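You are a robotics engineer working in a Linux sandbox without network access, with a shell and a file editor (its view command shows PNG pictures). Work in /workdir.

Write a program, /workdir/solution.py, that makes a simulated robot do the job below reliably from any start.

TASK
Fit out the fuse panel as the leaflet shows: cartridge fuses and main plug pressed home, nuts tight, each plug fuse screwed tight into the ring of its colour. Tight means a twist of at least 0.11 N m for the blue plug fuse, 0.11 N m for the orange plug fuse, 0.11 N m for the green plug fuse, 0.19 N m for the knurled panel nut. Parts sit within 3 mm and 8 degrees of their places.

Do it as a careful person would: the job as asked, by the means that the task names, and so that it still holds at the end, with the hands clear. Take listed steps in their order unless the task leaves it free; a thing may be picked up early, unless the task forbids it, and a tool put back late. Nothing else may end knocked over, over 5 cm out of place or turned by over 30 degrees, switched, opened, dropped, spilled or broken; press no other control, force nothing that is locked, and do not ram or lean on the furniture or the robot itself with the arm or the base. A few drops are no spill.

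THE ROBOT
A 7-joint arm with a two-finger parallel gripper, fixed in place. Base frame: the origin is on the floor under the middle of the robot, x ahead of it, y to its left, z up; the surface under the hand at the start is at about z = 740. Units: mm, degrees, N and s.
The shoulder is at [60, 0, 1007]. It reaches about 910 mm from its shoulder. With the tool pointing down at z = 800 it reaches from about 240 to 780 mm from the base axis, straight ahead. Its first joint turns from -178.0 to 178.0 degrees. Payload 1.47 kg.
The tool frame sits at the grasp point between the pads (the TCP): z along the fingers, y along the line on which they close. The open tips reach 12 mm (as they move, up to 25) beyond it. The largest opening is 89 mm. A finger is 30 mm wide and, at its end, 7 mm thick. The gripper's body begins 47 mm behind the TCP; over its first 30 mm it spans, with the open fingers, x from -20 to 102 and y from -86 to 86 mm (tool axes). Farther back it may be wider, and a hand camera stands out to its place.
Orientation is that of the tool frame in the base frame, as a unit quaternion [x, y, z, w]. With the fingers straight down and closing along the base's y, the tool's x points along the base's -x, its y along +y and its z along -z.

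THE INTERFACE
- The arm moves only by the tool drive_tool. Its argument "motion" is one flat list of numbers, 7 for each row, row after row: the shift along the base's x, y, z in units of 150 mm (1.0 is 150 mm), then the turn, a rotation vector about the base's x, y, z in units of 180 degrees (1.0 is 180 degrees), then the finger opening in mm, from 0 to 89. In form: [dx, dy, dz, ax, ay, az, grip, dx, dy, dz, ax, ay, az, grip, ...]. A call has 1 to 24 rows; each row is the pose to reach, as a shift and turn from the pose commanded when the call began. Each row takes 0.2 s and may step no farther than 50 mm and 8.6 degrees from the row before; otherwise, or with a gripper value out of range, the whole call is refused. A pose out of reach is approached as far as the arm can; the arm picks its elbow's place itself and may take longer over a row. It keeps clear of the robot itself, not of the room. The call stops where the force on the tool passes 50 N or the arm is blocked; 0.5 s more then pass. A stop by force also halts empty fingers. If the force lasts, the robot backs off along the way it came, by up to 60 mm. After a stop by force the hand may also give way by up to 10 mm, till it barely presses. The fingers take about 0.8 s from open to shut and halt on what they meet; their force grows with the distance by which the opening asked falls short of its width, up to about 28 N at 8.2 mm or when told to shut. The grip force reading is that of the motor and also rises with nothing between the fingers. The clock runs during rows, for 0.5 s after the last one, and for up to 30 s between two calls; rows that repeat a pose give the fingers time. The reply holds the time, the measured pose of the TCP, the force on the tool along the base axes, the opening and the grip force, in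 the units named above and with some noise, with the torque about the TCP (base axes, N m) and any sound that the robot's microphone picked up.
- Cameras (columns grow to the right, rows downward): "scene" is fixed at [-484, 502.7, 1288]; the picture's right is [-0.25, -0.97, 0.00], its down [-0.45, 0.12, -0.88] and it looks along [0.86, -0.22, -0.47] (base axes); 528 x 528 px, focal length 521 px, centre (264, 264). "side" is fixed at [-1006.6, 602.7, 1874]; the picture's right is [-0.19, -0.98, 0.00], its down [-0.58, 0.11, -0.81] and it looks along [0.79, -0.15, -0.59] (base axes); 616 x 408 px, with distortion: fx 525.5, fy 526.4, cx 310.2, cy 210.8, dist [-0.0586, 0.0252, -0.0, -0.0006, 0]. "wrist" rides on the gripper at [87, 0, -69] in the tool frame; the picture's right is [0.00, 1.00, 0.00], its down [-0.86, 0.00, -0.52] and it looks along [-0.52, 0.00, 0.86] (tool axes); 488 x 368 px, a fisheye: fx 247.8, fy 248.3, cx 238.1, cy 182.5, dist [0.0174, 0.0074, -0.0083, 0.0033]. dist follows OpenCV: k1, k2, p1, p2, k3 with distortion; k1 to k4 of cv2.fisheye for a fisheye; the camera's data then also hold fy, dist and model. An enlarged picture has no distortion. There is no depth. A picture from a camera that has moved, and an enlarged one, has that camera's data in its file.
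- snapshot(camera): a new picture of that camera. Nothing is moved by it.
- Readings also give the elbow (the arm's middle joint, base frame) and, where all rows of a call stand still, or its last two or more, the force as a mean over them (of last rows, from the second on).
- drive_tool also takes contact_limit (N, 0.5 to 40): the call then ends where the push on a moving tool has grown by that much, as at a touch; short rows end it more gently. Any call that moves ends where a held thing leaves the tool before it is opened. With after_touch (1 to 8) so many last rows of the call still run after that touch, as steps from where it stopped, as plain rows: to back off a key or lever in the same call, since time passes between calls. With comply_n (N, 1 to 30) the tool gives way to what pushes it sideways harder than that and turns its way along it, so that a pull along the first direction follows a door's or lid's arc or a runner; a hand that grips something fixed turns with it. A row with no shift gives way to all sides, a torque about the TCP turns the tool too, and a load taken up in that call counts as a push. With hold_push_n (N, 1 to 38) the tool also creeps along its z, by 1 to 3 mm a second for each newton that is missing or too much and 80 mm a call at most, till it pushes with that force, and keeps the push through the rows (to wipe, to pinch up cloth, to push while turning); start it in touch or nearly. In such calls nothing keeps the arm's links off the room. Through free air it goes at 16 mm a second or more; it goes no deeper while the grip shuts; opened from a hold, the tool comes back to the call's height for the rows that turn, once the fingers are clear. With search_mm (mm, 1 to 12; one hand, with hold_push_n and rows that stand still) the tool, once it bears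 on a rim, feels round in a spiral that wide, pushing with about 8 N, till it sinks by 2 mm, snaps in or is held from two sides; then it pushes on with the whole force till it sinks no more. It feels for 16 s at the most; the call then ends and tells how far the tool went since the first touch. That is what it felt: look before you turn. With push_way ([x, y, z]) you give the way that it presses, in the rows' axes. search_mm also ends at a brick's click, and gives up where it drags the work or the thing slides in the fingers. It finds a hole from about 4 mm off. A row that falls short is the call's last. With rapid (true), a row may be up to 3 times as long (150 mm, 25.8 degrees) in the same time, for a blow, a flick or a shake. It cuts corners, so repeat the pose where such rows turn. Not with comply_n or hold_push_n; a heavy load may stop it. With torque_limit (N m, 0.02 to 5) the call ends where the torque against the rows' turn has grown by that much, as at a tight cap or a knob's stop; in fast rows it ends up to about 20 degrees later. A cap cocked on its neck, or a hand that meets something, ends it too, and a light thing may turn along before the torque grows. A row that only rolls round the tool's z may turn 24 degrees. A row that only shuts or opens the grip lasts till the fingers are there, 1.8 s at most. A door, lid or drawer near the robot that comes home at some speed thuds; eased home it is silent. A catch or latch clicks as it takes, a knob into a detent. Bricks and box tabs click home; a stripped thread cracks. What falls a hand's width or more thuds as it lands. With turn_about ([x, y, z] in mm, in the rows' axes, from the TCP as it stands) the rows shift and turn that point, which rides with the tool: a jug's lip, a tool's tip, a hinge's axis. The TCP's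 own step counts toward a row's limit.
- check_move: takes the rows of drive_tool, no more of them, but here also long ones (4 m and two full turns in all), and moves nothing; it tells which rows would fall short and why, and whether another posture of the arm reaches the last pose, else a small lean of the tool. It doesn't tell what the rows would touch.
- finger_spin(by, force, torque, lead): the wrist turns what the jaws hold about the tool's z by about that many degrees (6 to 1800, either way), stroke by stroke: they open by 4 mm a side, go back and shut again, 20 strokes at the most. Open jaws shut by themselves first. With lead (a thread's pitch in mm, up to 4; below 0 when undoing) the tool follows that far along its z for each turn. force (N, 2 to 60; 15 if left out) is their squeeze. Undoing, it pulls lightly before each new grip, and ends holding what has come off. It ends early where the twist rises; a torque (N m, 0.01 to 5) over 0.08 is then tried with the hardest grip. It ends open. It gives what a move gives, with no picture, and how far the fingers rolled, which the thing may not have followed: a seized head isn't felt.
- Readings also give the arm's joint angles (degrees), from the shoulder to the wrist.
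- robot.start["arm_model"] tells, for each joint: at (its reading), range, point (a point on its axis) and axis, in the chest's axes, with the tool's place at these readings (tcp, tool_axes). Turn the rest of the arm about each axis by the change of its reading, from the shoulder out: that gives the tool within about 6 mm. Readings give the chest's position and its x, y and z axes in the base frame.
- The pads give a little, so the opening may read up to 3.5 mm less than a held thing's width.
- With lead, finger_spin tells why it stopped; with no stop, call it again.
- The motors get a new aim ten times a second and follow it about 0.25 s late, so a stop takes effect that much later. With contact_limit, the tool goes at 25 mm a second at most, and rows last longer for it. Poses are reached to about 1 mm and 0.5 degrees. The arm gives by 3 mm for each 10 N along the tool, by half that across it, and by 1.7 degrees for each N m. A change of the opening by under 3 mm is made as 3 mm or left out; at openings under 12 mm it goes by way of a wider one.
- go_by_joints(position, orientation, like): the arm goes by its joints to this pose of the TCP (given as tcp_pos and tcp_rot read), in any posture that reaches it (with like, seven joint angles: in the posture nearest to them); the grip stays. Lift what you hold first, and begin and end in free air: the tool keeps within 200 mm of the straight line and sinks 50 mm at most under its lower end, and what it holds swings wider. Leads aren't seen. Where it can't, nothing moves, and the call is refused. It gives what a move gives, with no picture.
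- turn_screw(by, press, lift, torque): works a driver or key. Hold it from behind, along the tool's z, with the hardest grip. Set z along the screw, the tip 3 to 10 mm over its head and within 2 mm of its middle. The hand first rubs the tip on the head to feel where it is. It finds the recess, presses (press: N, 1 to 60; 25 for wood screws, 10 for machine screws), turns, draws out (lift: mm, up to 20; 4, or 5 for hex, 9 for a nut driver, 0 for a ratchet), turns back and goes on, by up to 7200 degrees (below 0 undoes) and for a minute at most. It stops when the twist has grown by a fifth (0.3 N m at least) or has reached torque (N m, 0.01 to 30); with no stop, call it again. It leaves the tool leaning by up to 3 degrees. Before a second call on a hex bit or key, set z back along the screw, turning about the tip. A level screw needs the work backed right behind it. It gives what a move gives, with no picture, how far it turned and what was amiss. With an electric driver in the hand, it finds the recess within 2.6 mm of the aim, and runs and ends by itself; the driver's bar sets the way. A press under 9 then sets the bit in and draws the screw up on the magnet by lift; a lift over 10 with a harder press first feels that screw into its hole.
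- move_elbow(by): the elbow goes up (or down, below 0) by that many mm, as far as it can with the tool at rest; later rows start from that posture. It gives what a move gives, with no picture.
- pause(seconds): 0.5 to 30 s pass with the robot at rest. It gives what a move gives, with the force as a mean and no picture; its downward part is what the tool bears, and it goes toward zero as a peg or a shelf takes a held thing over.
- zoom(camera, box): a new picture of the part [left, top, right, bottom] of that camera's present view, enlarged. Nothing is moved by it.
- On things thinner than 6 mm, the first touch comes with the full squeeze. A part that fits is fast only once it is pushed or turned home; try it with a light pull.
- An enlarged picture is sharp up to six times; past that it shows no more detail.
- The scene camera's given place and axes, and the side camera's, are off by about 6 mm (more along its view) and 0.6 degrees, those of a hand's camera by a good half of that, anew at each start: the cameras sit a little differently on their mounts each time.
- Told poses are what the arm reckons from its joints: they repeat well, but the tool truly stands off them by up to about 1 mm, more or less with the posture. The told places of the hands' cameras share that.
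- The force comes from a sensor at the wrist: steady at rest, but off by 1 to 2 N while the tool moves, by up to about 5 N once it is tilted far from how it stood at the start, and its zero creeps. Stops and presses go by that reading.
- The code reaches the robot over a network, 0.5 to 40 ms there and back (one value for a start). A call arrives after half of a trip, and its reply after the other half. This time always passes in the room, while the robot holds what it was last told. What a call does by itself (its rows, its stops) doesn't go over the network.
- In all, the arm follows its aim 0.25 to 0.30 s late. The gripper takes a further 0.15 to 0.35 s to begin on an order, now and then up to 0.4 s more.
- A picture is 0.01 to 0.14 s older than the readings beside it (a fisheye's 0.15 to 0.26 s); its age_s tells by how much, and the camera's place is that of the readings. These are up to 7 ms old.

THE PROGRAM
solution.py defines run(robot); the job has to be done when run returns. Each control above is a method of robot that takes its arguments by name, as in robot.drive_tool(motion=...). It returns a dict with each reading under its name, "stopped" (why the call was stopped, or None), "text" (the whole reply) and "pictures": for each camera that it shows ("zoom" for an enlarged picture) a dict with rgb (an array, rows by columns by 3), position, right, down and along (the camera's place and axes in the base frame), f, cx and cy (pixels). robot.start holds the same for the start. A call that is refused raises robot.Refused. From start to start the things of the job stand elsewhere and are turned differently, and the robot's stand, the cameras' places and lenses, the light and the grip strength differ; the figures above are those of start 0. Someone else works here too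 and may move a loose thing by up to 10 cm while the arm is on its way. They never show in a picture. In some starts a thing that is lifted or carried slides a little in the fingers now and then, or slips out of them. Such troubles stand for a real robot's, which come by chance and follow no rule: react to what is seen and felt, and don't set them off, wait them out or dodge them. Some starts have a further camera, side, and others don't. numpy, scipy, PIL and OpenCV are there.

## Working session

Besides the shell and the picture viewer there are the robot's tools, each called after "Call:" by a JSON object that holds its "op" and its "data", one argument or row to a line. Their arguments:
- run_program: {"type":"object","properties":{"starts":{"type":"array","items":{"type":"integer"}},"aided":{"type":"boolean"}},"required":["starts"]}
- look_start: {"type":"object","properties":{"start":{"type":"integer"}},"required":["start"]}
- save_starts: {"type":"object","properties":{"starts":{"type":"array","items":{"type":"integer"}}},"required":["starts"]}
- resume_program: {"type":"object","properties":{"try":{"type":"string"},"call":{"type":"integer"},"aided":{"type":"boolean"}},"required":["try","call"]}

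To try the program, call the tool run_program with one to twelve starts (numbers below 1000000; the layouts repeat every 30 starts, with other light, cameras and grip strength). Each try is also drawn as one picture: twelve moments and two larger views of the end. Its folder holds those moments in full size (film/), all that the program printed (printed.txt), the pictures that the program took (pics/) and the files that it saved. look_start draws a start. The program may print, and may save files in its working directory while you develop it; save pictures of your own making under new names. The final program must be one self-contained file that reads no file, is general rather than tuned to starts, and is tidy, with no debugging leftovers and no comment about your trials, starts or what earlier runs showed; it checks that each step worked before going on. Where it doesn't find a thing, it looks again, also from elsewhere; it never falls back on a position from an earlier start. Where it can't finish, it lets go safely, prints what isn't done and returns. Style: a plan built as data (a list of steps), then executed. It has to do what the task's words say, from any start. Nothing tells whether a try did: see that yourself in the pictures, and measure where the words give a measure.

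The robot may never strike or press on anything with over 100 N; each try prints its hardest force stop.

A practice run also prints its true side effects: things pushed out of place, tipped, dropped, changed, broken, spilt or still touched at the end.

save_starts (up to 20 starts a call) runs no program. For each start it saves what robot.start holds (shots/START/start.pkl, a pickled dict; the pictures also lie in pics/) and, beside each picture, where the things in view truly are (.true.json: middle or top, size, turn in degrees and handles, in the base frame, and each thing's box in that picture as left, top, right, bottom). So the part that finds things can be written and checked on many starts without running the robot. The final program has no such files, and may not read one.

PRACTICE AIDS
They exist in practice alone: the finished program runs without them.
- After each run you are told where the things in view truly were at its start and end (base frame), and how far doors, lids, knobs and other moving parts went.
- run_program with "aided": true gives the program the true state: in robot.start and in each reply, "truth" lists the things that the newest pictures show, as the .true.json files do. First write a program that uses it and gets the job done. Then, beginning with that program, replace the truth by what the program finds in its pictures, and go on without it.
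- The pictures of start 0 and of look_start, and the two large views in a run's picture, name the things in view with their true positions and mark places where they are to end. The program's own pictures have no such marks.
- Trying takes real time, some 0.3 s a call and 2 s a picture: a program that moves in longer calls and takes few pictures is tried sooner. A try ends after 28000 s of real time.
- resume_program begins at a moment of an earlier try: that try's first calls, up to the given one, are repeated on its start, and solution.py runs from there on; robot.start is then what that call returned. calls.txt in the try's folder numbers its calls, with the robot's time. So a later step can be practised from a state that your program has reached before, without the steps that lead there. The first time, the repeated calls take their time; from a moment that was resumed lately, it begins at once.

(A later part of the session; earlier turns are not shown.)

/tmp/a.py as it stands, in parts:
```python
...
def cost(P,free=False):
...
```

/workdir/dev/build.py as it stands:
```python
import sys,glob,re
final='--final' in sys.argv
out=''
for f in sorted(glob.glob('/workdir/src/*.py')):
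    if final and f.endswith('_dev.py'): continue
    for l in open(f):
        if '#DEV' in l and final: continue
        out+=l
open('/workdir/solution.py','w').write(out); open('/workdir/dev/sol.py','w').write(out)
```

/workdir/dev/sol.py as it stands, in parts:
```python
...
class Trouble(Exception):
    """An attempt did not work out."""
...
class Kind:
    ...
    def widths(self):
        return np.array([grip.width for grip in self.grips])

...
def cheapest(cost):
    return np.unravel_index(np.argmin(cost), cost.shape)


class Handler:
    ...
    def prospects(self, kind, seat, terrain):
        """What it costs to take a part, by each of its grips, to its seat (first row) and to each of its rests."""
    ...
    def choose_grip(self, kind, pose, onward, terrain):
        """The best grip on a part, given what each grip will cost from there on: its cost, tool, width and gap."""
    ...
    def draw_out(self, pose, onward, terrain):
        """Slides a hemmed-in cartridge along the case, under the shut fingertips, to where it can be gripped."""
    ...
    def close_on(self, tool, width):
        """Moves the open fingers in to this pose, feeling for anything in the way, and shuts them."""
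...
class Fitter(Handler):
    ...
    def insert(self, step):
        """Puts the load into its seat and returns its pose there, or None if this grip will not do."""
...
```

```bash
cd /workdir; awk '/draw out/{c++} c==1' runs/019_start32/trace.txt | cut -c1-260 | head -24; ls runs/019_start32/*.jpg | tail -8; ls runs/019_start32/film | head -20
```

```text
124/155 draw out 267.16 [ 35.34 -35.37   0.  ]
    129.6 1  p [462.8 515.1 849.6] lag [-0.26  0.53  0.39] F [0.1, 0.0, 0.4] Mz 0.0 w 0.0 q [ 68  46 -24  74  19  65 -18] ['mean force: [0.45, -0.02, 0.22]']
    133.7 17  p [455.3 502.2 830.2] lag [-0.19  0.46  0.39] F [0.5, 0.3, 0.1] Mz 0.0 w 0.0 q [ 80  49 -41  80  34  64  79] ['mean force: [0.42, 0.18, 0.23]']
    135.7 7 {'contact_limit': 4} p [455.2 502.8 792.8] lag [-0.29  0.31  1.18] F [0.3, 0.1, 0.4] Mz 0.01 w 0.0 q [ 80  52 -41  81  36  60  77] []
    137.2 7 {'contact_limit': 3} p [455.3 503.1 790.5] lag [-0.48 -0.13 -6.74] F [0.4, -0.1, 0.1] Mz 0.01 w 0.0 q [ 80  52 -40  81  36  60  77] ["stopped in row 5: the force on the tool changed by as much as was asked; the commanded pose now lies on the row's 
137/166 >> cartridge fuse 1: the cartridge fuse cannot be gripped where it lies
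137/166 ===== cartridge fuse 1 2
    138.2 2  p [455.5 503.1 790.5] lag [-0.2  0.   0. ] F [0.2, -0.1, 0.4] Mz 0.01 w 0.0 q [ 80  52 -40  81  36  60  77] ['mean force: [0.2, -0.09, 0.4]']
    139.9 1  p [455.2 502.7 791.2] lag [ 0.1  0.4 -0.7] F [-0.9, -1.3, 2.2] Mz 0.0 w 7.6 q [ 80  52 -40  81  36  60  78] ['mean force: [-0.73, -1.06, 1.63]']
    142.2 2 {'contact_limit': 12} p [455.5 502.7 834.6] lag [-0.31  0.31 -0.1 ] F [0.3, 0.0, 0.0] Mz -0.01 w 8.1 q [ 80  49 -42  80  34  64  79] []
    144.0 1  p [455.5 502.7 834.3] lag [-0.31  0.31  0.2 ] F [0.3, 0.0, 0.1] Mz 0.0 w 88.8 q [ 80  49 -42  80  34  64  79] ['mean force: [0.38, 0.01, 0.09]']
    145.1 0 elbow p [455.3 502.8 834.1] lag [0. 0. 0.] F [0.3, -0.1, 0.4] Mz 0.01 w 88.8 q [ 70  44 -26  80  20  60  86] ['out of reach, approached as far as the arm can: row 1']
    148.9 16  p [ 161.4  493.2 1016.7] lag [-0.2   0.2  -0.37] F [0.6, 0.5, 0.2] Mz 0.01 w 88.8 q [ 96 -11 -11 129 -34  42  61] ['mean force: [0.53, 0.48, 0.2]']
    pic snapshot cam-reading [0.6  0.45 0.37]
    150.7 6  p [ 260.3  394.1 1016.9] lag [-0.14  0.27 -0.57] F [0.7, 0.5, 0.3] Mz 0.02 w 88.8 q [ 92 -28 -23 143 -38  39  48] ['mean force: [0.75, 0.29, 0.31]']
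    pic snapshot cam-reading [0.34 0.43 0.49]
    152.6 6  p [ 359.3  295.  1016.7] lag [-0.18  0.34 -0.37] F [0.4, 0.7, 0.4] Mz -0.01 w 88.8 q [ 86 -40 -38 148 -42  40  30] ['mean force: [0.83, 0.18, 0.36]']
    pic snapshot cam-reading [0.19 0.57 0.05]
    153.9 0 elbow p [ 359.   295.2 1016.5] lag [0. 0. 0.] F [0.5, 0.5, 0.3] Mz 0.0 w 88.8 q [ 54 -32 -10 150 -10  31   7] ['out of reach, approached as far as the arm can: row 1']
    155.7 6  p [ 458.   196.1 1016.6] lag [ 0.08  0.21 -0.27] F [0.4, 0.6, 0.2] Mz -0.01 w 88.8 q [ 54 -29 -30 145  -7  32 -16] ['mean force: [0.7, 0.08, 0.14]']
    pic snapshot cam-reading [0.44 0.6  0.39]
    156.7 0 elbow p [ 457.8  196.3 1016.5] lag [0. 0. 0.] F [0.2, 0.7, 0.4] Mz -0.02 w 88.8 q [ 44 -27 -20 145   4  32 -24] ['out of reach, approached as far as the arm can: row 1']
    158.6 6  p [ 557.5   97.  1016.1] lag [-0.46  0.28  0.23] F [0.1, 0.4, 0.3] Mz -0.01 w 88.8 q [ 49 -14 -42 130  16  37 -50] ['mean force: [0.59, 0.26, 0.26]']
    pic snapshot cam-reading [0.53 0.27 0.44]
runs/019_start32/d018_181_fuse.jpg
runs/019_start32/d019_181_fuse.jpg
runs/019_start32/d020_214_panel.jpg
runs/019_start32/d022_230_panel.jpg
runs/019_start32/d023_230_fuse.jpg
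runs/019_start32/d024_232_fuse.jpg
runs/019_start32/d025_236_fuse.jpg
runs/019_start32/d026_236_fuse.jpg
00_0s.png
01_21s.png
02_36s.png
03_66s.png
04_82s.png
05_95s.png
06_118s.png
07_134s.png
08_167s.png
09_199s.png
10_223s.png
11_258s.png
```

```bash
cd /workdir; cat > /tmp/e1.py <<'EOF'
import sys; sys.path.insert(0,'/workdir/dev'); from ed import sub
sub('g', '''    def draw_out(self, pose, onward, terrain):...    def close_on(''', '''    def close_on(''',
'''given what each grip will cost from there on: its cost, tool, width and gap."""''', '''given what each grip will cost from there on: its tool, width and gap."""''',
'''        gap, grip, twin = cheapest(cost)
''', '''        if not np.isfinite(cost.min()):
            raise Trouble(f'the {kind.name} cannot be gripped where it lies')
        gap, grip, twin = cheapest(cost)
''',
'return cost.min(), tools[grip, twin], widths[grip], gaps[gap]', 'return tools[grip, twin], widths[grip], gaps[gap]',
'''        cost, tool, width, gap = self.choose_grip(kind, pose, prospects.min(axis=0), terrain)
        if not np.isfinite(cost):...        self.bad_grips.append(tool)
''', '''        tool, width, gap = self.choose_grip(kind, pose, prospects.min(axis=0), terrain)
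        self.bad_grips.append(tool)
''')
EOF
python3 /tmp/e1.py; echo '{}' > dev/drops.json; python3 dev/build.py; cd dev; python3 mock.py 0 | tail -5
```

```text
done: plug fuse 2
done: plug fuse 3
done: plug fuse 4
done: main plug
start 0 robot 878 calls 459 pics 92 cpu 34
```

```bash
cd /workdir; cat src/f_bench.py; cat dev/stats.py dev/rec.sh
```

```text
# ---------------------------------------------------------------- what is known of the bench

LEVEL = (4, 4, 0.01, 0.01, 0.01, 4)  # the spread of something that lies flat


@dataclass(eq=False)
class Sighting:
    kind: Kind
    point: np.ndarray
    contrast: float


def find_cover_roughly(views):
    """Where the cover lies, from pictures taken anywhere, and how sure that is."""
    charts = [Chart([view], shift(380, 150, BENCH + 3), (520, 650), 5) for view in views]
    return best_match(charts, standing_on('wood', COVER_PLATE, 18), range(0, 360, 7))


class Bench:
    """The panel, the things around it and where loose parts were seen."""

    def __init__(self, panel):
        self.panel = panel
        self.cover = None  # its pose, while it lies neither in the hand nor on its seat
        self.fitted = {}  # by step: (kind, pose in the panel's frame)
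        self.things = {}  # by name: (shape, pose)
        self.tall, self.screens, self.sightings, self.barren = [], [], [], []
        self.lost = []  # where a part has left the hand during the present step
        self.spots = []  # (pose, how much of the bench's own wood shows round it)

    def chart(self, views, height, step=4):
        return Chart(views, self.panel @ shift(-50, -40, height), (540, 270), step)

    def panel_shape(self):
        lids = [pose for kind, pose in self.fitted.values() if kind is PANEL_COVER]
        shape = PANEL
        if lids:
            shape = PANEL_CASE[:1] + moved(COVER_PLATE, lids[0]) + PANEL_TOPS + moved(COVER_HANDLE, lids[0], True)
        return shape + [piece for kind, pose in self.fitted.values()
                        if kind is not PANEL_COVER and (pose[2, 3] > RIM or not lids)
                        for piece in moved(kind.shape, pose, plain=True)]

    def search_panel(self, views, headings):
        shape = standing_on('wood', [piece for piece in self.panel_shape() if piece[0] != 'dark'], 18)
        score, pose = best_match([self.chart(views, 30)], shape, headings)
        log('search panel', score, pose[:3, 3])  #DEV
        if score < 0.2:
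            raise Trouble('the panel is not to be seen')
        self.panel = pose @ shift(z=-30)

    def follow_panel(self, views, shape=None):
        """The panel's pose as these views show it, or None. Keeps its place on the bench up to date."""
        shape = shape or self.panel_shape()
        pose, fit = refine(shape, self.panel, views, (3, 3, 1.5, 0.25, 0.25, 1),
                           (5, 3.5, 2, 1.2, 0.8, 0.6), axes=self.panel)
        log('follow panel', fit, six(inverse(self.panel) @ pose))  #DEV
        draw('panel', views, shape, pose)  #DEV
        if fit < 0.4:
            return None
        self.panel = shift(*pose[:2, 3], self.panel[2, 3]) @ spin(z=bearing(pose[:3, 0]))
        return pose

    def map_room(self, views):
        """Finds the wall and the leaflet, the two tall things near the work."""
        chart = Chart(views, self.panel @ shift(340, -50), (160, 180), 2)
        rise = cv2.Sobel(cv2.GaussianBlur(chart.look('pale'), (0, 0), 1.5), -1, 1, 0)
        rise *= cv2.erode(chart.seen, np.ones((9, 9)))
        foot = carry(inverse(self.panel), chart.points[np.arange(len(rise)), rise.argmax(axis=1)])
        slope, distance = siegelslopes(foot[:, 0], foot[:, 1])
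        wall = self.panel @ shift(distance) @ spin(z=-np.degrees(np.arctan(slope)))
        _, leaflet = best_match([Chart(views, self.panel @ shift(0, 140), (400, 130), 3)],
                                LEAFLET_FOOT, np.arange(-24, 25, 2))
        leaflet, _ = refine(LEAFLET, leaflet, views, (10, 10, 0.01, 0.01, 0.01, 2), (12, 8, 4, 2))
        unseen = carry(self.panel, slab((-900, 600), (250, 700), (300,)))
        self.tall = [unseen, carry(wall, slab((0, 400), (-700, 700), (900,))),
                     *[carry(leaflet, solid) for solid in LEAFLET_SOLIDS]]
        self.screens = [carry(leaflet, LEAFLET_BODY)]
        log('wall', distance, slope, 'leaflet', six(inverse(self.panel) @ leaflet))  #DEV

    def map_things(self, views):
        """Finds the low things that the hand has to keep clear of."""
        for name, shape, sign, height, headings in (
                ('board', BOARD, BOARD_SIGN, 21, range(-30, 31, 5)),
                ('block', BLOCK, standing_on(None, BLOCK, 15), 22, range(-42, 45, 7)),
                ('carton', CARTON, standing_on('wood', CARTON, 15), 19, range(-90, 90, 12))):
            score, pose = best_match([self.chart(views, height)], sign, headings)
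            guesses = [pose @ shift(z=-height)] if score > 0.25 else []
            guesses += [self.things[name][1]] if name in self.things else []
            if guesses:
                pose, fit = max((refine(shape, guess, views, LEVEL, (12, 8, 5, 3, 2)) for guess in guesses),
                                key=lambda entry: entry[1])
                if fit > 0.5 or name not in self.things:
                    self.things[name] = (shape, pose)
                log(name, score, fit, six(inverse(self.panel) @ pose))  #DEV

    def find_cover(self, views):
        """Finds the loose cover, on the bench, on the case or leaning against it."""
        sign = standing_on(None, COVER_PLATE, 18)
        score, pose = max((best_match([self.chart(views, height, 5)], sign, range(0, 360, 8))
                           for height in (3, 22, COVER_TOP + 8)), key=lambda entry: entry[0])
        pose, fit = max((refine(COVER, pose @ spin(x=tilt) @ shift(z=-3), views, (8, 8, 20, 6, 6, 5),
                                (12, 9, 6, 4, 2, 1.5)) for tilt in (0, -20, 20)), key=lambda entry: entry[1])
        self.cover = pose if fit > 0.4 else None
        log('cover', score, fit, six(inverse(self.panel) @ pose))  #DEV

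    def spot_parts(self, views):
        """Lists the places that look like loose parts. What a surer kind explains counts for less."""
        taken = [(kind, (self.panel @ pose)[:3, 3]) for kind, pose in self.fitted.values()]
        self.sightings = []
        for kind in KINDS:
            chart = self.chart(views, 0.7 * kind.stature + 5, 2.5)
            others = [sighting.point for sighting in self.sightings if sighting.contrast > 0.2]
            for rank, marks in enumerate(kind.marks):
                for contrast, point in sorted(chart.blobs(marks), key=lambda blob: -blob[0])[:6]:
                    known = [at for other, at in taken if other is kind or at[2] > BENCH + COVER_TOP]
                    known += [sighting.point for sighting in self.sightings if sighting.kind is kind]
                    if not near(point, known, 24) and carry(inverse(self.panel), point)[0] > -540:
                        doubt = (rank + within_outline(point, self.panel) + near(point, others, 24)
                                 + 2 * near(point, self.barren, 15))
                        self.sightings.append(Sighting(kind, point, contrast * 0.3 ** doubt))
        log('sightings', [(s.kind.name[:5], round(float(s.contrast), 2), *carry(inverse(self.panel), s.point)[:2].round().astype(int).tolist()) for s in self.sightings if s.contrast > .12])  #DEV

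    def map_spots(self, views):
        """Lists the places where a part might be set down."""
        chart = self.chart(views, 0)
        wood = chart.mean('wood', np.ones((17, 17)))
        x, y, _ = np.moveaxis(carry(inverse(self.panel), chart.points[::5, ::5]), 2, 0)
        chosen = (x > -410) & (x < 340) & (y > -180) & (y < 95)
        self.spots = [(self.panel @ shift(*at), share)
                      for *at, share in zip(x[chosen], y[chosen], wood[::5, ::5][chosen])]

    def is_fitted(self, point):
        return any(np.linalg.norm(carry(self.panel, pose[:3, 3]) - point) < 12 for _, pose in self.fitted.values())

    def forget(self, point):
        self.sightings = [sighting for sighting in self.sightings if not near(sighting.point, [point], 28)]

    def terrain(self, but=None):
        """The map of everything on the bench but the loose part at that place."""
        solids = self.tall + [carry(self.panel, solid) for solid in PANEL_SOLIDS]
        solids += [carry(pose, points) for shape, pose in self.things.values() for _, points in shape]
        placed = [(kind, self.panel @ pose) for kind, pose in self.fitted.values()]
        if self.cover is not None and (but is None or not near(but, [self.cover[:3, 3]], 20)):
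            placed.append((PANEL_COVER, self.cover))
        solids += [carry(pose, points) for kind, pose in placed for _, points in kind.shape]
        floor = Terrain(self.panel, solids)
        loose = [lathe((seen.kind.marks[0][0][1] + 5, floor.rest_point(seen.point, seen.kind)[2] + seen.kind.stature / 2),
                       at=seen.point[:2], sides=12) for seen in self.sightings
                 if seen.contrast > 0.12 and not within_outline(seen.point, self.panel)
                 and (but is None or not near(but, [seen.point], 28))]
        return Terrain(self.panel, solids, loose)


def within_outline(point, pose):
    """Whether the point lies over the panel, or the cover, at this pose."""
    return bool(np.all(np.abs(carry(inverse(pose), point)[:2]) < (152, 66)))


def near(point, others, distance):
    return any(np.hypot(*(point - other)[:2]) < distance for other in others)
import sys,glob,re,numpy as np
np.set_printoptions(precision=2,suppress=True,linewidth=220)
for run in sorted(glob.glob(f'/workdir/runs/{sys.argv[1]}_start*'),key=lambda f:int(f.split('start')[1])):
    step=None; tw={}; felt={}; sits={}; F=[]; odd=[]; q=[]
    for l in open(run+'/log.txt'):
        w=l.split()
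        if len(w)<2: continue
        if w[1]=='=====': step=' '.join(w[2:-1])
        elif w[1]=='twist': tw.setdefault(step,[]).append(float(w[2]))
        elif w[1]=='felt': felt.setdefault(step,[]).append(float(l.split('height')[1].split()[0]))
        elif w[1]=='sits': sits[step]=[float(v) for v in w[2:5]]
        elif w[1]=='stroke': F.append(np.linalg.norm(np.array(re.findall(r'\[(.*?)\]',l)[-1].split(),float)))
        elif w[1]=='inspect': q.append(float(w[2]))
        elif w[1]=='!' and 'stopped in' not in l and 'snap' not in l: odd.append(l[:110].strip())
    print(run.split('/')[-1],'t',l.split()[0],'strokes',len(F),'maxF %.1f'%max(F,default=0),'insp q',np.sort(q)[:3])
    print('  tw',' | '.join(f'{k[0]}{k[-1]} n{len(v)} {np.mean(v[-3:]):.2f} max{max(v):.2f}' for k,v in tw.items()))
    print('  felt',' | '.join(' '.join(f'{h:.1f}' for h in v) for v in felt.values()))
    if sits: print('  sits max',np.abs(np.array(list(sits.values()))).max(0))
    for o in odd[:6]: print('   ',re.sub(' +',' ',o))
#!/bin/bash
# rec.sh RUNPREFIX : what happened after each drop or trouble
for d in /workdir/runs/$1*; do echo "## $(basename $d)"; grep -E 'TEST DROP|examine|grip cost|>> |left the tool|set down|rest |pulled' $d/log.txt | awk '/TEST DROP|>> [^d]/{p=1} />> done/{p=0} p' | grep -v -e 'test drop' -e 'not done' -e '>> .*left the tool' | awk '/examine/{e=$0; next} {if(e!=""){print e; e=""} print}' | sed -e 's#/[0-9]* # #' -e 's/  */ /g' -e 's/\[ /[/g' -e 's/ \]/]/g' -e 's/cartridge fuse//g' -e 's/ posture.*//' -e 's/TEST DROP at \(\[[^]]*\]\).*/DROP \1/' -e "s/! .'stopped in row.*left the tool.*/SLIP/" -e 's/ err \(\[[^]]*\]\).*/ e\1/' -e 's/>> [^:]*: />> /' -e 's/\.[0-9][0-9] / /g' -e 's/ onward/ on/' -e 's/width [0-9]* //' -e 's/examine  *[0-9]*/ex/' | cut -c1-110 |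 tr '\n' '|' | cut -c1-${2:-900}; echo; done
```

Call:
{"op": "run_program", "data": {
  "starts": [40,41,42,43,44,45,46,47,48,49],
  "aided": true
}}

```text
start 40: the program ran to its end; ended at 399 s after 220 calls; force stops 0; side effects: none; picture: runs/020_start40/film.png
truly, at the start (base frame, mm): panel cover middle [319.0, 237.0, 751.0], turned -45.0 degrees; cartridge fuse middle [213.0, 453.0, 761.0], turned -45.0 degrees; cartridge fuse middle [247.0, 487.0, 761.0], turned -45.0 degrees; knurled panel nut middle [355.0, 501.0, 749.0], turned 82.0 degrees; knurled panel nut middle [162.0, 592.0, 747.0], turned -160.0 degrees; blue plug fuse middle [524.0, 14.0, 758.0], turned 165.0 degrees; orange plug fuse middle [644.0, 20.0, 758.0], turned 157.0 degrees; green plug fuse middle [753.0, 243.0, 758.0], turned -34.0 degrees; blue plug fuse middle [719.0, 94.0, 758.0], turned -22.0 degrees; main plug middle [338.0, 657.0, 762.0], turned -105.0 degrees; fuse parts board middle [233.0, 474.0, 752.0], turned -45.0 degrees; fuse panel middle [463.0, 350.0, 763.0], turned -45.0 degrees
truly, at the end (base frame, mm): panel cover middle [319.0, 237.0, 751.0], turned -45.0 degrees; cartridge fuse middle [397.0, 344.0, 754.0], turned -33.0 degrees; cartridge fuse middle [247.0, 487.0, 761.0], turned -45.0 degrees; knurled panel nut middle [355.0, 501.0, 749.0], turned 82.0 degrees; knurled panel nut middle [162.0, 592.0, 747.0], turned -160.0 degrees; blue plug fuse middle [524.0, 14.0, 758.0], turned 165.0 degrees; orange plug fuse middle [644.0, 20.0, 758.0], turned 157.0 degrees; green plug fuse middle [753.0, 243.0, 758.0], turned -34.0 degrees; blue plug fuse middle [719.0, 94.0, 758.0], turned -22.0 degrees; main plug middle [338.0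, 657.0, 762.0], turned -105.0 degrees; fuse panel middle [463.0, 350.0, 763.0], turned -45.0 degrees; fuse parts board middle [233.0, 474.0, 752.0], turned -45.0 degrees; drilled fuse block middle [587.0, 120.0, 751.0], turned -45.0 degrees; fuse panel leaflet middle [641.0, 498.0, 873.0], turned -55.0 degrees
truly, parts that move: green mailer right inner wall turns from 90 (shut) to 0 (open) degrees: -0 at the start, -0 to -0 on the way, -0 at the end; green mailer right wall top turns from 90 (shut) to 0 (open) degrees: -0 at the start, -0 to -0 on the way, -0 at the end; green mailer right outer wall turns from 90 (shut) to 0 (open) degrees: -0 at the start, -0 to -0 on the way, -0 at the end; green mailer right front ear turns from 90 (shut) to 0 (open) degrees: -0 at the start, -0 to -0 on the way, -0 at the end; green mailer right back ear turns from 90 (shut) to 0 (open) degrees: 0 at the start, 0 to 0 on the way, 0 at the end
cartridge fuse 1: the arm did not get there (stopped in row 11: the held thing left the tool; the commanded pose is now the measured one)
cartridge fuse 1: the cartridge fuse cannot be gripped where it lies
cartridge fuse 1: the cartridge fuse cannot be gripped where it lies
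cartridge fuse 1: the cartridge fuse cannot be gripped where it lies
cartridge fuse 1: the cartridge fuse cannot be gripped where it lies
cartridge fuse 1: the cartridge fuse cannot be gripped where it lies
cartridge fuse 1: the cartridge fuse cannot be gripped where it lies
not done: cartridge fuse 1, cartridge fuse 2, cover, nut 1, nut 2, plug fuse 1, plug fuse 2, plug fuse 3, plug fuse 4, main plug

start 41: the program ran to its end; ended at 1105 s after 686 calls; force stops 0; side effects: none; picture: runs/020_start41/film.png
truly, at the start (base frame, mm): panel cover middle [404.0, 388.0, 751.0], turned -43.0 degrees; cartridge fuse middle [284.0, 595.0, 761.0], turned -45.0 degrees; cartridge fuse middle [317.0, 629.0, 761.0], turned -45.0 degrees; knurled panel nut middle [208.0, 667.0, 747.0], turned 22.0 degrees; knurled panel nut middle [205.0, 490.0, 747.0], turned -34.0 degrees; blue plug fuse middle [615.0, 254.0, 766.0], turned 80.0 degrees; orange plug fuse middle [514.0, 196.0, 758.0], turned 12.0 degrees; green plug fuse middle [857.0, 320.0, 758.0], turned -160.0 degrees; blue plug fuse middle [587.0, 181.0, 758.0], turned 95.0 degrees; main plug middle [452.0, 699.0, 762.0], turned 178.0 degrees; drilled fuse block middle [659.0, 260.0, 751.0], turned -39.0 degrees; fuse panel middle [534.0, 491.0, 763.0], turned -45.0 degrees
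truly, at the end (base frame, mm): panel cover middle [533.0, 492.0, 785.0], turned -45.0 degrees; cartridge fuse middle [484.0, 578.0, 763.0], turned -45.0 degrees; cartridge fuse middle [447.0, 542.0, 763.0], turned 135.0 degrees; knurled panel nut middle [631.0, 394.0, 784.0], turned 29.0 degrees; knurled panel nut middle [437.0, 588.0, 784.0], turned -61.0 degrees; blue plug fuse middle [575.0, 405.0, 775.0], turned 79.0 degrees; orange plug fuse middle [620.0, 450.0, 775.0], turned 29.0 degrees; green plug fuse middle [536.0, 444.0, 775.0], turned 120.0 degrees; blue plug fuse middle [581.0, 489.0, 775.0], turned -8.0 degrees; main plug middle [502.0, 523.0, 785.0], turned 135.0 degrees; fuse panel middle [534.0, 491.0, 763.0], turned -45.0 degrees; fuse parts board middle [305.0, 616.0, 752.0], turned -45.0 degrees; drilled fuse block middle [659.0, 260.0, 751.0], turned -39.0 degrees; fuse panel leaflet middle [683.0, 702.0, 873.0], turned -44.0 degrees
truly, parts that move: green mailer right inner wall turns from 90 (shut) to 0 (open) degrees: -0 at the start, -0 to -0 on the way, -0 at the end; green mailer right wall top turns from 90 (shut) to 0 (open) degrees: -0 at the start, -0 to -0 on the way, -0 at the end; green mailer right outer wall turns from 90 (shut) to 0 (open) degrees: -0 at the start, -0 to -0 on the way, -0 at the end; green mailer right front ear turns from 90 (shut) to 0 (open) degrees: -0 at the start, -0 to -0 on the way, -0 at the end; green mailer right back ear turns from 90 (shut) to 0 (open) degrees: 0 at the start, 0 to 0 on the way, 0 at the end
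done: cartridge fuse 1
done: cartridge fuse 2
cover: the fingers met something
done: cover
done: nut 1
done: nut 2
done: plug fuse 1
done: plug fuse 2
done: plug fuse 3
done: plug fuse 4
main plug: the fingers met something
done: main plug

start 42: the program ran to its end; ended at 995 s after 606 calls; force stops 0; side effects: none; picture: runs/020_start42/film.png
truly, at the start (base frame, mm): panel cover middle [268.0, 293.0, 751.0], turned -45.0 degrees; cartridge fuse middle [105.0, 512.0, 761.0], turned -34.0 degrees; cartridge fuse middle [131.0, 552.0, 761.0], turned -34.0 degrees; knurled panel nut middle [280.0, 583.0, 747.0], turned -40.0 degrees; knurled panel nut middle [35.0, 488.0, 755.0], turned -117.0 degrees; blue plug fuse middle [558.0, 77.0, 758.0], turned 57.0 degrees; orange plug fuse middle [448.0, 88.0, 758.0], turned -117.0 degrees; green plug fuse middle [589.0, 271.0, 758.0], turned -28.0 degrees; blue plug fuse middle [715.0, 222.0, 758.0], turned 29.0 degrees; main plug middle [226.0, 681.0, 762.0], turned -151.0 degrees; fuse panel middle [392.0, 421.0, 763.0], turned -45.0 degrees; drilled fuse block middle [516.0, 191.0, 751.0], turned -45.0 degrees; fuse parts board middle [121.0, 536.0, 752.0], turned -34.0 degrees; fuse panel leaflet middle [602.0, 568.0, 873.0], turned -32.0 degrees
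truly, at the end (base frame, mm): panel cover middle [392.0, 421.0, 785.0], turned -45.0 degrees; cartridge fuse middle [305.0, 471.0, 763.0], turned -45.0 degrees; cartridge fuse middle [342.0, 508.0, 763.0], turned -45.0 degrees; knurled panel nut middle [489.0, 323.0, 784.0], turned -34.0 degrees; knurled panel nut middle [295.0, 518.0, 784.0], turned -81.0 degrees; blue plug fuse middle [433.0, 334.0, 775.0], turned -71.0 degrees; orange plug fuse middle [478.0, 379.0, 775.0], turned -113.0 degrees; green plug fuse middle [394.0, 373.0, 775.0], turned -42.0 degrees; blue plug fuse middle [439.0, 418.0, 775.0], turned -128.0 degrees; main plug middle [361.0, 453.0, 785.0], turned 135.0 degrees; fuse panel middle [392.0, 421.0, 763.0], turned -45.0 degrees; fuse parts board middle [121.0, 536.0, 752.0], turned -34.0 degrees; drilled fuse block middle [516.0, 191.0, 751.0], turned -45.0 degrees; fuse panel leaflet middle [602.0, 568.0, 873.0], turned -32.0 degrees
truly, parts that move: green mailer right inner wall turns from 90 (shut) to 0 (open) degrees: -0 at the start, -0 to -0 on the way, -0 at the end; green mailer right wall top turns from 90 (shut) to 0 (open) degrees: -0 at the start, -0 to -0 on the way, -0 at the end; green mailer right outer wall turns from 90 (shut) to 0 (open) degrees: -0 at the start, -0 to -0 on the way, -0 at the end; green mailer right front ear turns from 90 (shut) to 0 (open) degrees: -0 at the start, -0 to -0 on the way, -0 at the end; green mailer right lid wing turns from 90 (shut) to 0 (open) degrees: 0 at the start, 0 to 0 on the way, 0 at the end
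done: cartridge fuse 1
done: cartridge fuse 2
done: cover
done: nut 1
done: nut 2
done: plug fuse 1
done: plug fuse 2
done: plug fuse 3
done: plug fuse 4
done: main plug

start 43: the program ran to its end; ended at 995 s after 605 calls; force stops 0; side effects: none; picture: runs/020_start43/film.png
truly, at the start (base frame, mm): panel cover middle [362.0, 287.0, 751.0], turned -46.0 degrees; cartridge fuse middle [235.0, 532.0, 761.0], turned -48.0 degrees; cartridge fuse middle [271.0, 564.0, 761.0], turned -48.0 degrees; knurled panel nut middle [58.0, 499.0, 747.0], turned 180.0 degrees; knurled panel nut middle [71.0, 596.0, 747.0], turned -27.0 degrees; blue plug fuse middle [510.0, 87.0, 758.0], turned -153.0 degrees; orange plug fuse middle [562.0, 56.0, 758.0], turned -159.0 degrees; green plug fuse middle [667.0, 273.0, 758.0], turned 107.0 degrees; blue plug fuse middle [761.0, 231.0, 758.0], turned -56.0 degrees; main plug middle [173.0, 641.0, 762.0], turned 88.0 degrees; drilled fuse block middle [587.0, 191.0, 751.0], turned -45.0 degrees; fuse panel middle [463.0, 421.0, 763.0], turned -45.0 degrees
truly, at the end (base frame, mm): panel cover middle [462.0, 421.0, 785.0], turned -45.0 degrees; cartridge fuse middle [375.0, 471.0, 763.0], turned 135.0 degrees; cartridge fuse middle [413.0, 507.0, 763.0], turned -45.0 degrees; knurled panel nut middle [366.0, 518.0, 784.0], turned -7.0 degrees; knurled panel nut middle [559.0, 323.0, 784.0], turned -20.0 degrees; blue plug fuse middle [503.0, 334.0, 775.0], turned -169.0 degrees; orange plug fuse middle [549.0, 379.0, 775.0], turned -170.0 degrees; green plug fuse middle [465.0, 373.0, 775.0], turned -82.0 degrees; blue plug fuse middle [510.0, 418.0, 775.0], turned -106.0 degrees; main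 plug middle [431.0, 452.0, 785.0], turned -45.0 degrees; fuse panel middle [463.0, 420.0, 763.0], turned -45.0 degrees; fuse parts board middle [257.0, 551.0, 752.0], turned -48.0 degrees; drilled fuse block middle [587.0, 191.0, 751.0], turned -45.0 degrees; fuse panel leaflet middle [687.0, 515.0, 873.0], turned -48.0 degrees
truly, parts that move: green mailer right inner wall turns from 90 (shut) to 0 (open) degrees: -0 at the start, -0 to -0 on the way, -0 at the end; green mailer right wall top turns from 90 (shut) to 0 (open) degrees: -0 at the start, -0 to -0 on the way, -0 at the end; green mailer right outer wall turns from 90 (shut) to 0 (open) degrees: -0 at the start, -0 to -0 on the way, -0 at the end; green mailer right front ear turns from 90 (shut) to 0 (open) degrees: -0 at the start, -0 to -0 on the way, -0 at the end; green mailer right back ear turns from 90 (shut) to 0 (open) degrees: 0 at the start, 0 to 0 on the way, 0 at the end
done: cartridge fuse 1
done: cartridge fuse 2
done: cover
done: nut 1
done: nut 2
done: plug fuse 1
done: plug fuse 2
done: plug fuse 3
done: plug fuse 4
done: main plug

start 44: the program ran to its end; ended at 1003 s after 622 calls; force stops 0; side effects: none; picture: runs/020_start44/film.png
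truly, at the start (base frame, mm): panel cover middle [274.0, 289.0, 751.0], turned -51.0 degrees; cartridge fuse middle [142.0, 524.0, 761.0], turned -45.0 degrees; cartridge fuse middle [176.0, 558.0, 761.0], turned -45.0 degrees; knurled panel nut middle [304.0, 609.0, 747.0], turned -158.0 degrees; knurled panel nut middle [120.0, 652.0, 747.0], turned 90.0 degrees; blue plug fuse middle [397.0, 97.0, 758.0], turned 169.0 degrees; orange plug fuse middle [549.0, 61.0, 758.0], turned 163.0 degrees; green plug fuse middle [580.0, 306.0, 758.0], turned -69.0 degrees; blue plug fuse middle [665.0, 382.0, 758.0], turned -36.0 degrees; main plug middle [74.0, 425.0, 762.0], turned -71.0 degrees; fuse parts board middle [163.0, 544.0, 752.0], turned -45.0 degrees; fuse panel middle [392.0, 421.0, 763.0], turned -45.0 degrees
truly, at the end (base frame, mm): panel cover middle [392.0, 421.0, 785.0], turned -45.0 degrees; cartridge fuse middle [305.0, 471.0, 763.0], turned 135.0 degrees; cartridge fuse middle [342.0, 508.0, 763.0], turned -45.0 degrees; knurled panel nut middle [296.0, 518.0, 784.0], turned 166.0 degrees; knurled panel nut middle [489.0, 323.0, 784.0], turned 69.0 degrees; blue plug fuse middle [440.0, 418.0, 775.0], turned 168.0 degrees; orange plug fuse middle [478.0, 379.0, 775.0], turned 26.0 degrees; green plug fuse middle [394.0, 373.0, 775.0], turned -61.0 degrees; blue plug fuse middle [433.0, 334.0, 775.0], turned -48.0 degrees; main plug middle [361.0, 453.0, 785.0], turned -45.0 degrees; fuse panel middle [392.0, 420.0, 763.0], turned -45.0 degrees; fuse parts board middle [164.0, 546.0, 752.0], turned -45.0 degrees; drilled fuse block middle [516.0, 191.0, 751.0], turned -45.0 degrees; fuse panel leaflet middle [474.0, 639.0, 873.0], turned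 -47.0 degrees
truly, parts that move: green mailer right inner wall turns from 90 (shut) to 0 (open) degrees: -0 at the start, -0 to -0 on the way, -0 at the end; green mailer right wall top turns from 90 (shut) to 0 (open) degrees: -0 at the start, -0 to -0 on the way, -0 at the end; green mailer right outer wall turns from 90 (shut) to 0 (open) degrees: -0 at the start, -0 to -0 on the way, -0 at the end; green mailer right front ear turns from 90 (shut) to 0 (open) degrees: -0 at the start, -0 to -0 on the way, -0 at the end
done: cartridge fuse 1
done: cartridge fuse 2
done: cover
done: nut 1
done: nut 2
done: plug fuse 1
done: plug fuse 2
done: plug fuse 3
done: plug fuse 4
done: main plug

start 45: the program ran to its end; ended at 1092 s after 679 calls; force stops 0; side effects: none; picture: runs/020_start45/film.png
truly, at the start (base frame, mm): panel cover middle [336.0, 380.0, 751.0], turned -48.0 degrees; cartridge fuse middle [187.0, 574.0, 761.0], turned -43.0 degrees; cartridge fuse middle [219.0, 610.0, 761.0], turned -43.0 degrees; knurled panel nut middle [78.0, 674.0, 747.0], turned 101.0 degrees; knurled panel nut middle [221.0, 682.0, 755.0], turned -117.0 degrees; blue plug fuse middle [522.0, 177.0, 758.0], turned 127.0 degrees; orange plug fuse middle [462.0, 226.0, 758.0], turned -1.0 degrees; green plug fuse middle [638.0, 358.0, 758.0], turned 115.0 degrees; blue plug fuse middle [558.0, 73.0, 758.0], turned 43.0 degrees; main plug middle [100.0, 551.0, 770.0], turned -19.0 degrees; fuse panel middle [463.0, 491.0, 763.0], turned -45.0 degrees; drilled fuse block middle [587.0, 262.0, 751.0], turned -45.0 degrees; fuse parts board middle [207.0, 596.0, 752.0], turned -43.0 degrees
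truly, at the end (base frame, mm): panel cover middle [462.0, 490.0, 785.0], turned -45.0 degrees; cartridge fuse middle [412.0, 578.0, 763.0], turned -45.0 degrees; cartridge fuse middle [375.0, 541.0, 763.0], turned -45.0 degrees; knurled panel nut middle [366.0, 588.0, 784.0], turned 98.0 degrees; knurled panel nut middle [559.0, 394.0, 784.0], turned -101.0 degrees; blue plug fuse middle [503.0, 404.0, 775.0], turned 146.0 degrees; orange plug fuse middle [548.0, 449.0, 775.0], turned 4.0 degrees; green plug fuse middle [464.0, 443.0, 775.0], turned 101.0 degrees; blue plug fuse middle [510.0, 488.0, 775.0], turned -86.0 degrees; main plug middle [431.0, 523.0, 785.0], turned -45.0 degrees; fuse panel middle [462.0, 491.0, 763.0], turned -45.0 degrees; fuse parts board middle [207.0, 596.0, 752.0], turned -43.0 degrees; drilled fuse block middle [587.0, 262.0, 751.0], turned -45.0 degrees; fuse panel leaflet middle [665.0, 624.0, 873.0], turned -32.0 degrees
truly, parts that move: green mailer right inner wall turns from 90 (shut) to 0 (open) degrees: -0 at the start, -0 to -0 on the way, -0 at the end; green mailer right wall top turns from 90 (shut) to 0 (open) degrees: -0 at the start, -0 to -0 on the way, -0 at the end; green mailer right outer wall turns from 90 (shut) to 0 (open) degrees: -0 at the start, -0 to -0 on the way, -0 at the end; green mailer right front ear turns from 90 (shut) to 0 (open) degrees: -0 at the start, -0 to -0 on the way, -0 at the end; green mailer right back ear turns from 90 (shut) to 0 (open) degrees: 0 at the start, 0 to 0 on the way, 0 at the end
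done: cartridge fuse 1
cartridge fuse 2: the arm did not get there (stopped in row 7: the held thing left the tool; the commanded pose is now the measured one)
done: cartridge fuse 2
done: cover
nut 1: the nut did not come up
done: nut 1
done: nut 2
done: plug fuse 1
done: plug fuse 2
done: plug fuse 3
done: plug fuse 4
done: main plug

start 46: the program ran to its end; ended at 1008 s after 637 calls; force stops 0; side effects: none; picture: runs/020_start46/film.png
truly, at the start (base frame, mm): panel cover middle [418.0, 224.0, 751.0], turned -43.0 degrees; cartridge fuse middle [271.0, 425.0, 761.0], turned -44.0 degrees; cartridge fuse middle [304.0, 460.0, 761.0], turned -44.0 degrees; knurled panel nut middle [259.0, 488.0, 755.0], turned -60.0 degrees; knurled panel nut middle [205.0, 430.0, 755.0], turned -10.0 degrees; blue plug fuse middle [617.0, 3.0, 758.0], turned 40.0 degrees; orange plug fuse middle [681.0, 205.0, 759.0], turned 52.0 degrees; green plug fuse middle [739.0, 100.0, 759.0], turned 126.0 degrees; blue plug fuse middle [745.0, 300.0, 758.0], turned -28.0 degrees; main plug middle [248.0, 574.0, 762.0], turned -152.0 degrees; drilled fuse block middle [658.0, 120.0, 751.0], turned -45.0 degrees
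truly, at the end (base frame, mm): panel cover middle [534.0, 348.0, 785.0], turned -45.0 degrees; cartridge fuse middle [484.0, 436.0, 763.0], turned -45.0 degrees; cartridge fuse middle [447.0, 399.0, 763.0], turned 135.0 degrees; knurled panel nut middle [630.0, 252.0, 784.0], turned 96.0 degrees; knurled panel nut middle [437.0, 446.0, 784.0], turned 164.0 degrees; blue plug fuse middle [581.0, 347.0, 775.0], turned -106.0 degrees; orange plug fuse middle [620.0, 308.0, 775.0], turned 9.0 degrees; green plug fuse middle [536.0, 302.0, 775.0], turned -25.0 degrees; blue plug fuse middle [574.0, 263.0, 775.0], turned -71.0 degrees; main plug middle [502.0, 381.0, 785.0], turned 135.0 degrees; fuse panel middle [534.0, 349.0, 763.0], turned -45.0 degrees; fuse parts board middle [291.0, 446.0, 752.0], turned -44.0 degrees; drilled fuse block middle [657.0, 121.0, 751.0], turned -45.0 degrees; fuse panel leaflet middle [618.0, 591.0, 873.0], turned -35.0 degrees
truly, parts that move: green mailer right inner wall turns from 90 (shut) to 0 (open) degrees: -0 at the start, -0 to -0 on the way, -0 at the end; green mailer right wall top turns from 90 (shut) to 0 (open) degrees: -0 at the start, -0 to -0 on the way, -0 at the end; green mailer right outer wall turns from 90 (shut) to 0 (open) degrees: -0 at the start, -0 to -0 on the way, -0 at the end; green mailer right front ear turns from 90 (shut) to 0 (open) degrees: -0 at the start, -0 to -0 on the way, -0 at the end; green mailer right back ear turns from 90 (shut) to 0 (open) degrees: 0 at the start, 0 to 0 on the way, 0 at the end
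done: cartridge fuse 1
done: cartridge fuse 2
cover: the fingers met something
done: cover
done: nut 1
done: nut 2
done: plug fuse 1
done: plug fuse 2
done: plug fuse 3
done: plug fuse 4
done: main plug

start 47: the program ran to its end; ended at 1075 s after 658 calls; force stops 0; side effects: none; picture: runs/020_start47/film.png
truly, at the start (base frame, mm): panel cover middle [430.0, 226.0, 751.0], turned -40.0 degrees; cartridge fuse middle [284.0, 453.0, 761.0], turned -45.0 degrees; cartridge fuse middle [317.0, 487.0, 761.0], turned -45.0 degrees; knurled panel nut middle [149.0, 466.0, 747.0], turned 55.0 degrees; knurled panel nut middle [187.0, 513.0, 747.0], turned -157.0 degrees; blue plug fuse middle [726.0, 35.0, 758.0], turned 134.0 degrees; orange plug fuse middle [608.0, -54.0, 758.0], turned -55.0 degrees; green plug fuse middle [852.0, 193.0, 758.0], turned 73.0 degrees; blue plug fuse middle [581.0, 37.0, 758.0], turned 112.0 degrees; main plug middle [242.0, 324.0, 762.0], turned 101.0 degrees; fuse parts board middle [304.0, 474.0, 752.0], turned -45.0 degrees; green mailer right inner wall middle [74.0, 644.0, 741.0], turned to -0.0 degrees (shut 90.0, open 0.0); projector bulb carton middle [240.0, 721.0, 749.0], turned -41.0 degrees; green mailer right wall top middle [49.0, 669.0, 741.0], turned to -0.0 degrees (shut 90.0, open 0.0); green mailer right outer wall middle [24.0, 694.0, 741.0], turned to -0.0 degrees (shut 90.0, open 0.0); green mailer right front ear middle [-44.0, 645.0, 741.0], turned to -0.0 degrees (shut 90.0, open 0.0)
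truly, at the end (base frame, mm): panel cover middle [533.0, 350.0, 785.0], turned -45.0 degrees; cartridge fuse middle [447.0, 400.0, 763.0], turned 135.0 degrees; cartridge fuse middle [483.0, 437.0, 763.0], turned -45.0 degrees; knurled panel nut middle [437.0, 447.0, 784.0], turned -160.0 degrees; knurled panel nut middle [631.0, 253.0, 784.0], turned 174.0 degrees; blue plug fuse middle [581.0, 348.0, 775.0], turned -12.0 degrees; orange plug fuse middle [620.0, 309.0, 775.0], turned 168.0 degrees; green plug fuse middle [536.0, 302.0, 775.0], turned 2.0 degrees; blue plug fuse middle [575.0, 264.0, 775.0], turned 114.0 degrees; main plug middle [502.0, 382.0, 785.0], turned 135.0 degrees; fuse panel middle [534.0, 350.0, 763.0], turned -45.0 degrees; fuse parts board middle [304.0, 474.0, 752.0], turned -45.0 degrees; drilled fuse block middle [658.0, 120.0, 751.0], turned -45.0 degrees; fuse panel leaflet middle [743.0, 465.0, 873.0], turned -60.0 degrees
truly, parts that move: green mailer right inner wall turns from 90 (shut) to 0 (open) degrees: -0 at the start, -0 to -0 on the way, -0 at the end; green mailer right wall top turns from 90 (shut) to 0 (open) degrees: -0 at the start, -0 to -0 on the way, -0 at the end; green mailer right outer wall turns from 90 (shut) to 0 (open) degrees: -0 at the start, -0 to -0 on the way, -0 at the end; green mailer right front ear turns from 90 (shut) to 0 (open) degrees: -0 at the start, -0 to -0 on the way, -0 at the end; green mailer right back ear turns from 90 (shut) to 0 (open) degrees: 0 at the start, 0 to 0 on the way, 0 at the end
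done: cartridge fuse 1
cartridge fuse 2: the arm did not get there (stopped in row 9: the held thing left the tool; the commanded pose is now the measured one)
done: cartridge fuse 2
done: cover
done: nut 1
done: nut 2
done: plug fuse 1
done: plug fuse 2
done: plug fuse 3
done: plug fuse 4
done: main plug

start 48: the program ran to its end; ended at 1036 s after 631 calls; force stops 0; side effects: none; picture: runs/020_start48/film.png
truly, at the start (base frame, mm): panel cover middle [412.0, 377.0, 751.0], turned -40.0 degrees; cartridge fuse middle [284.0, 595.0, 761.0], turned -45.0 degrees; cartridge fuse middle [317.0, 629.0, 761.0], turned -45.0 degrees; knurled panel nut middle [265.0, 716.0, 747.0], turned -29.0 degrees; knurled panel nut middle [147.0, 671.0, 747.0], turned 139.0 degrees; blue plug fuse middle [573.0, 116.0, 758.0], turned 41.0 degrees; orange plug fuse middle [612.0, 159.0, 758.0], turned 168.0 degrees; green plug fuse middle [661.0, 107.0, 758.0], turned -140.0 degrees; blue plug fuse middle [566.0, 206.0, 758.0], turned -100.0 degrees; main plug middle [184.0, 624.0, 762.0], turned 179.0 degrees; drilled fuse block middle [658.0, 262.0, 751.0], turned -45.0 degrees
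truly, at the end (base frame, mm): panel cover middle [534.0, 492.0, 785.0], turned -45.0 degrees; cartridge fuse middle [446.0, 542.0, 763.0], turned 135.0 degrees; cartridge fuse middle [484.0, 578.0, 763.0], turned -45.0 degrees; knurled panel nut middle [631.0, 395.0, 784.0], turned -58.0 degrees; knurled panel nut middle [437.0, 588.0, 784.0], turned 147.0 degrees; blue plug fuse middle [581.0, 489.0, 775.0], turned 27.0 degrees; orange plug fuse middle [620.0, 450.0, 775.0], turned 168.0 degrees; green plug fuse middle [536.0, 444.0, 775.0], turned 74.0 degrees; blue plug fuse middle [575.0, 405.0, 775.0], turned -97.0 degrees; main plug middle [502.0, 523.0, 785.0], turned 135.0 degrees; fuse panel middle [534.0, 491.0, 763.0], turned -45.0 degrees; fuse parts board middle [305.0, 616.0, 752.0], turned -45.0 degrees; drilled fuse block middle [658.0, 262.0, 751.0], turned -45.0 degrees; fuse panel leaflet middle [657.0, 677.0, 873.0], turned -53.0 degrees
truly, parts that move: green mailer right inner wall turns from 90 (shut) to 0 (open) degrees: -0 at the start, -0 to -0 on the way, -0 at the end; green mailer right wall top turns from 90 (shut) to 0 (open) degrees: -0 at the start, -0 to -0 on the way, -0 at the end; green mailer right outer wall turns from 90 (shut) to 0 (open) degrees: -0 at the start, -0 to -0 on the way, -0 at the end; green mailer right front ear turns from 90 (shut) to 0 (open) degrees: -0 at the start, -0 to -0 on the way, -0 at the end; green mailer right back ear turns from 90 (shut) to 0 (open) degrees: 0 at the start, 0 to 0 on the way, 0 at the end
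done: cartridge fuse 1
done: cartridge fuse 2
done: cover
done: nut 1
done: nut 2
done: plug fuse 1
done: plug fuse 2
done: plug fuse 3
done: plug fuse 4
done: main plug

start 49: the program ran to its end; ended at 1068 s after 665 calls; force stops 0; side effects: none; picture: runs/020_start49/film.png
truly, at the start (base frame, mm): panel cover middle [364.0, 372.0, 751.0], turned -43.0 degrees; cartridge fuse middle [228.0, 596.0, 761.0], turned -44.0 degrees; cartridge fuse middle [261.0, 630.0, 761.0], turned -44.0 degrees; knurled panel nut middle [134.0, 486.0, 747.0], turned 55.0 degrees; knurled panel nut middle [162.0, 704.0, 747.0], turned -59.0 degrees; blue plug fuse middle [670.0, 403.0, 758.0], turned -130.0 degrees; orange plug fuse middle [532.0, 117.0, 758.0], turned 126.0 degrees; green plug fuse middle [677.0, 272.0, 758.0], turned -24.0 degrees; blue plug fuse middle [490.0, 170.0, 758.0], turned -61.0 degrees; main plug middle [106.0, 666.0, 762.0], turned 119.0 degrees; fuse panel middle [463.0, 491.0, 763.0], turned -45.0 degrees; fuse parts board middle [248.0, 617.0, 752.0], turned -44.0 degrees; drilled fuse block middle [576.0, 258.0, 751.0], turned -45.0 degrees
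truly, at the end (base frame, mm): panel cover middle [463.0, 492.0, 785.0], turned -45.0 degrees; cartridge fuse middle [412.0, 579.0, 763.0], turned -45.0 degrees; cartridge fuse middle [376.0, 542.0, 763.0], turned -45.0 degrees; knurled panel nut middle [560.0, 394.0, 784.0], turned -126.0 degrees; knurled panel nut middle [366.0, 588.0, 784.0], turned 92.0 degrees; blue plug fuse middle [504.0, 405.0, 775.0], turned -160.0 degrees; orange plug fuse middle [549.0, 450.0, 775.0], turned 118.0 degrees; green plug fuse middle [465.0, 444.0, 775.0], turned -39.0 degrees; blue plug fuse middle [510.0, 489.0, 775.0], turned -103.0 degrees; main plug middle [431.0, 523.0, 785.0], turned 135.0 degrees; fuse panel middle [463.0, 491.0, 763.0], turned -45.0 degrees; fuse parts board middle [248.0, 617.0, 752.0], turned -44.0 degrees; drilled fuse block middle [576.0, 258.0, 751.0], turned -45.0 degrees; fuse panel leaflet middle [519.0, 736.0, 873.0], turned -36.0 degrees
truly, parts that move: green mailer right inner wall turns from 90 (shut) to 0 (open) degrees: -0 at the start, -0 to -0 on the way, -0 at the end; green mailer right wall top turns from 90 (shut) to 0 (open) degrees: -0 at the start, -0 to -0 on the way, -0 at the end; green mailer right outer wall turns from 90 (shut) to 0 (open) degrees: -0 at the start, -0 to -0 on the way, -0 at the end; green mailer right front ear turns from 90 (shut) to 0 (open) degrees: -0 at the start, -0 to -0 on the way, -0 at the end; green mailer right back ear turns from 90 (shut) to 0 (open) degrees: 0 at the start, 0 to 0 on the way, 0 at the end
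done: cartridge fuse 1
done: cartridge fuse 2
done: cover
nut 1: the nut is not seen in the hand
done: nut 1
done: nut 2
done: plug fuse 1
done: plug fuse 2
done: plug fuse 3
done: plug fuse 4
done: main plug
```

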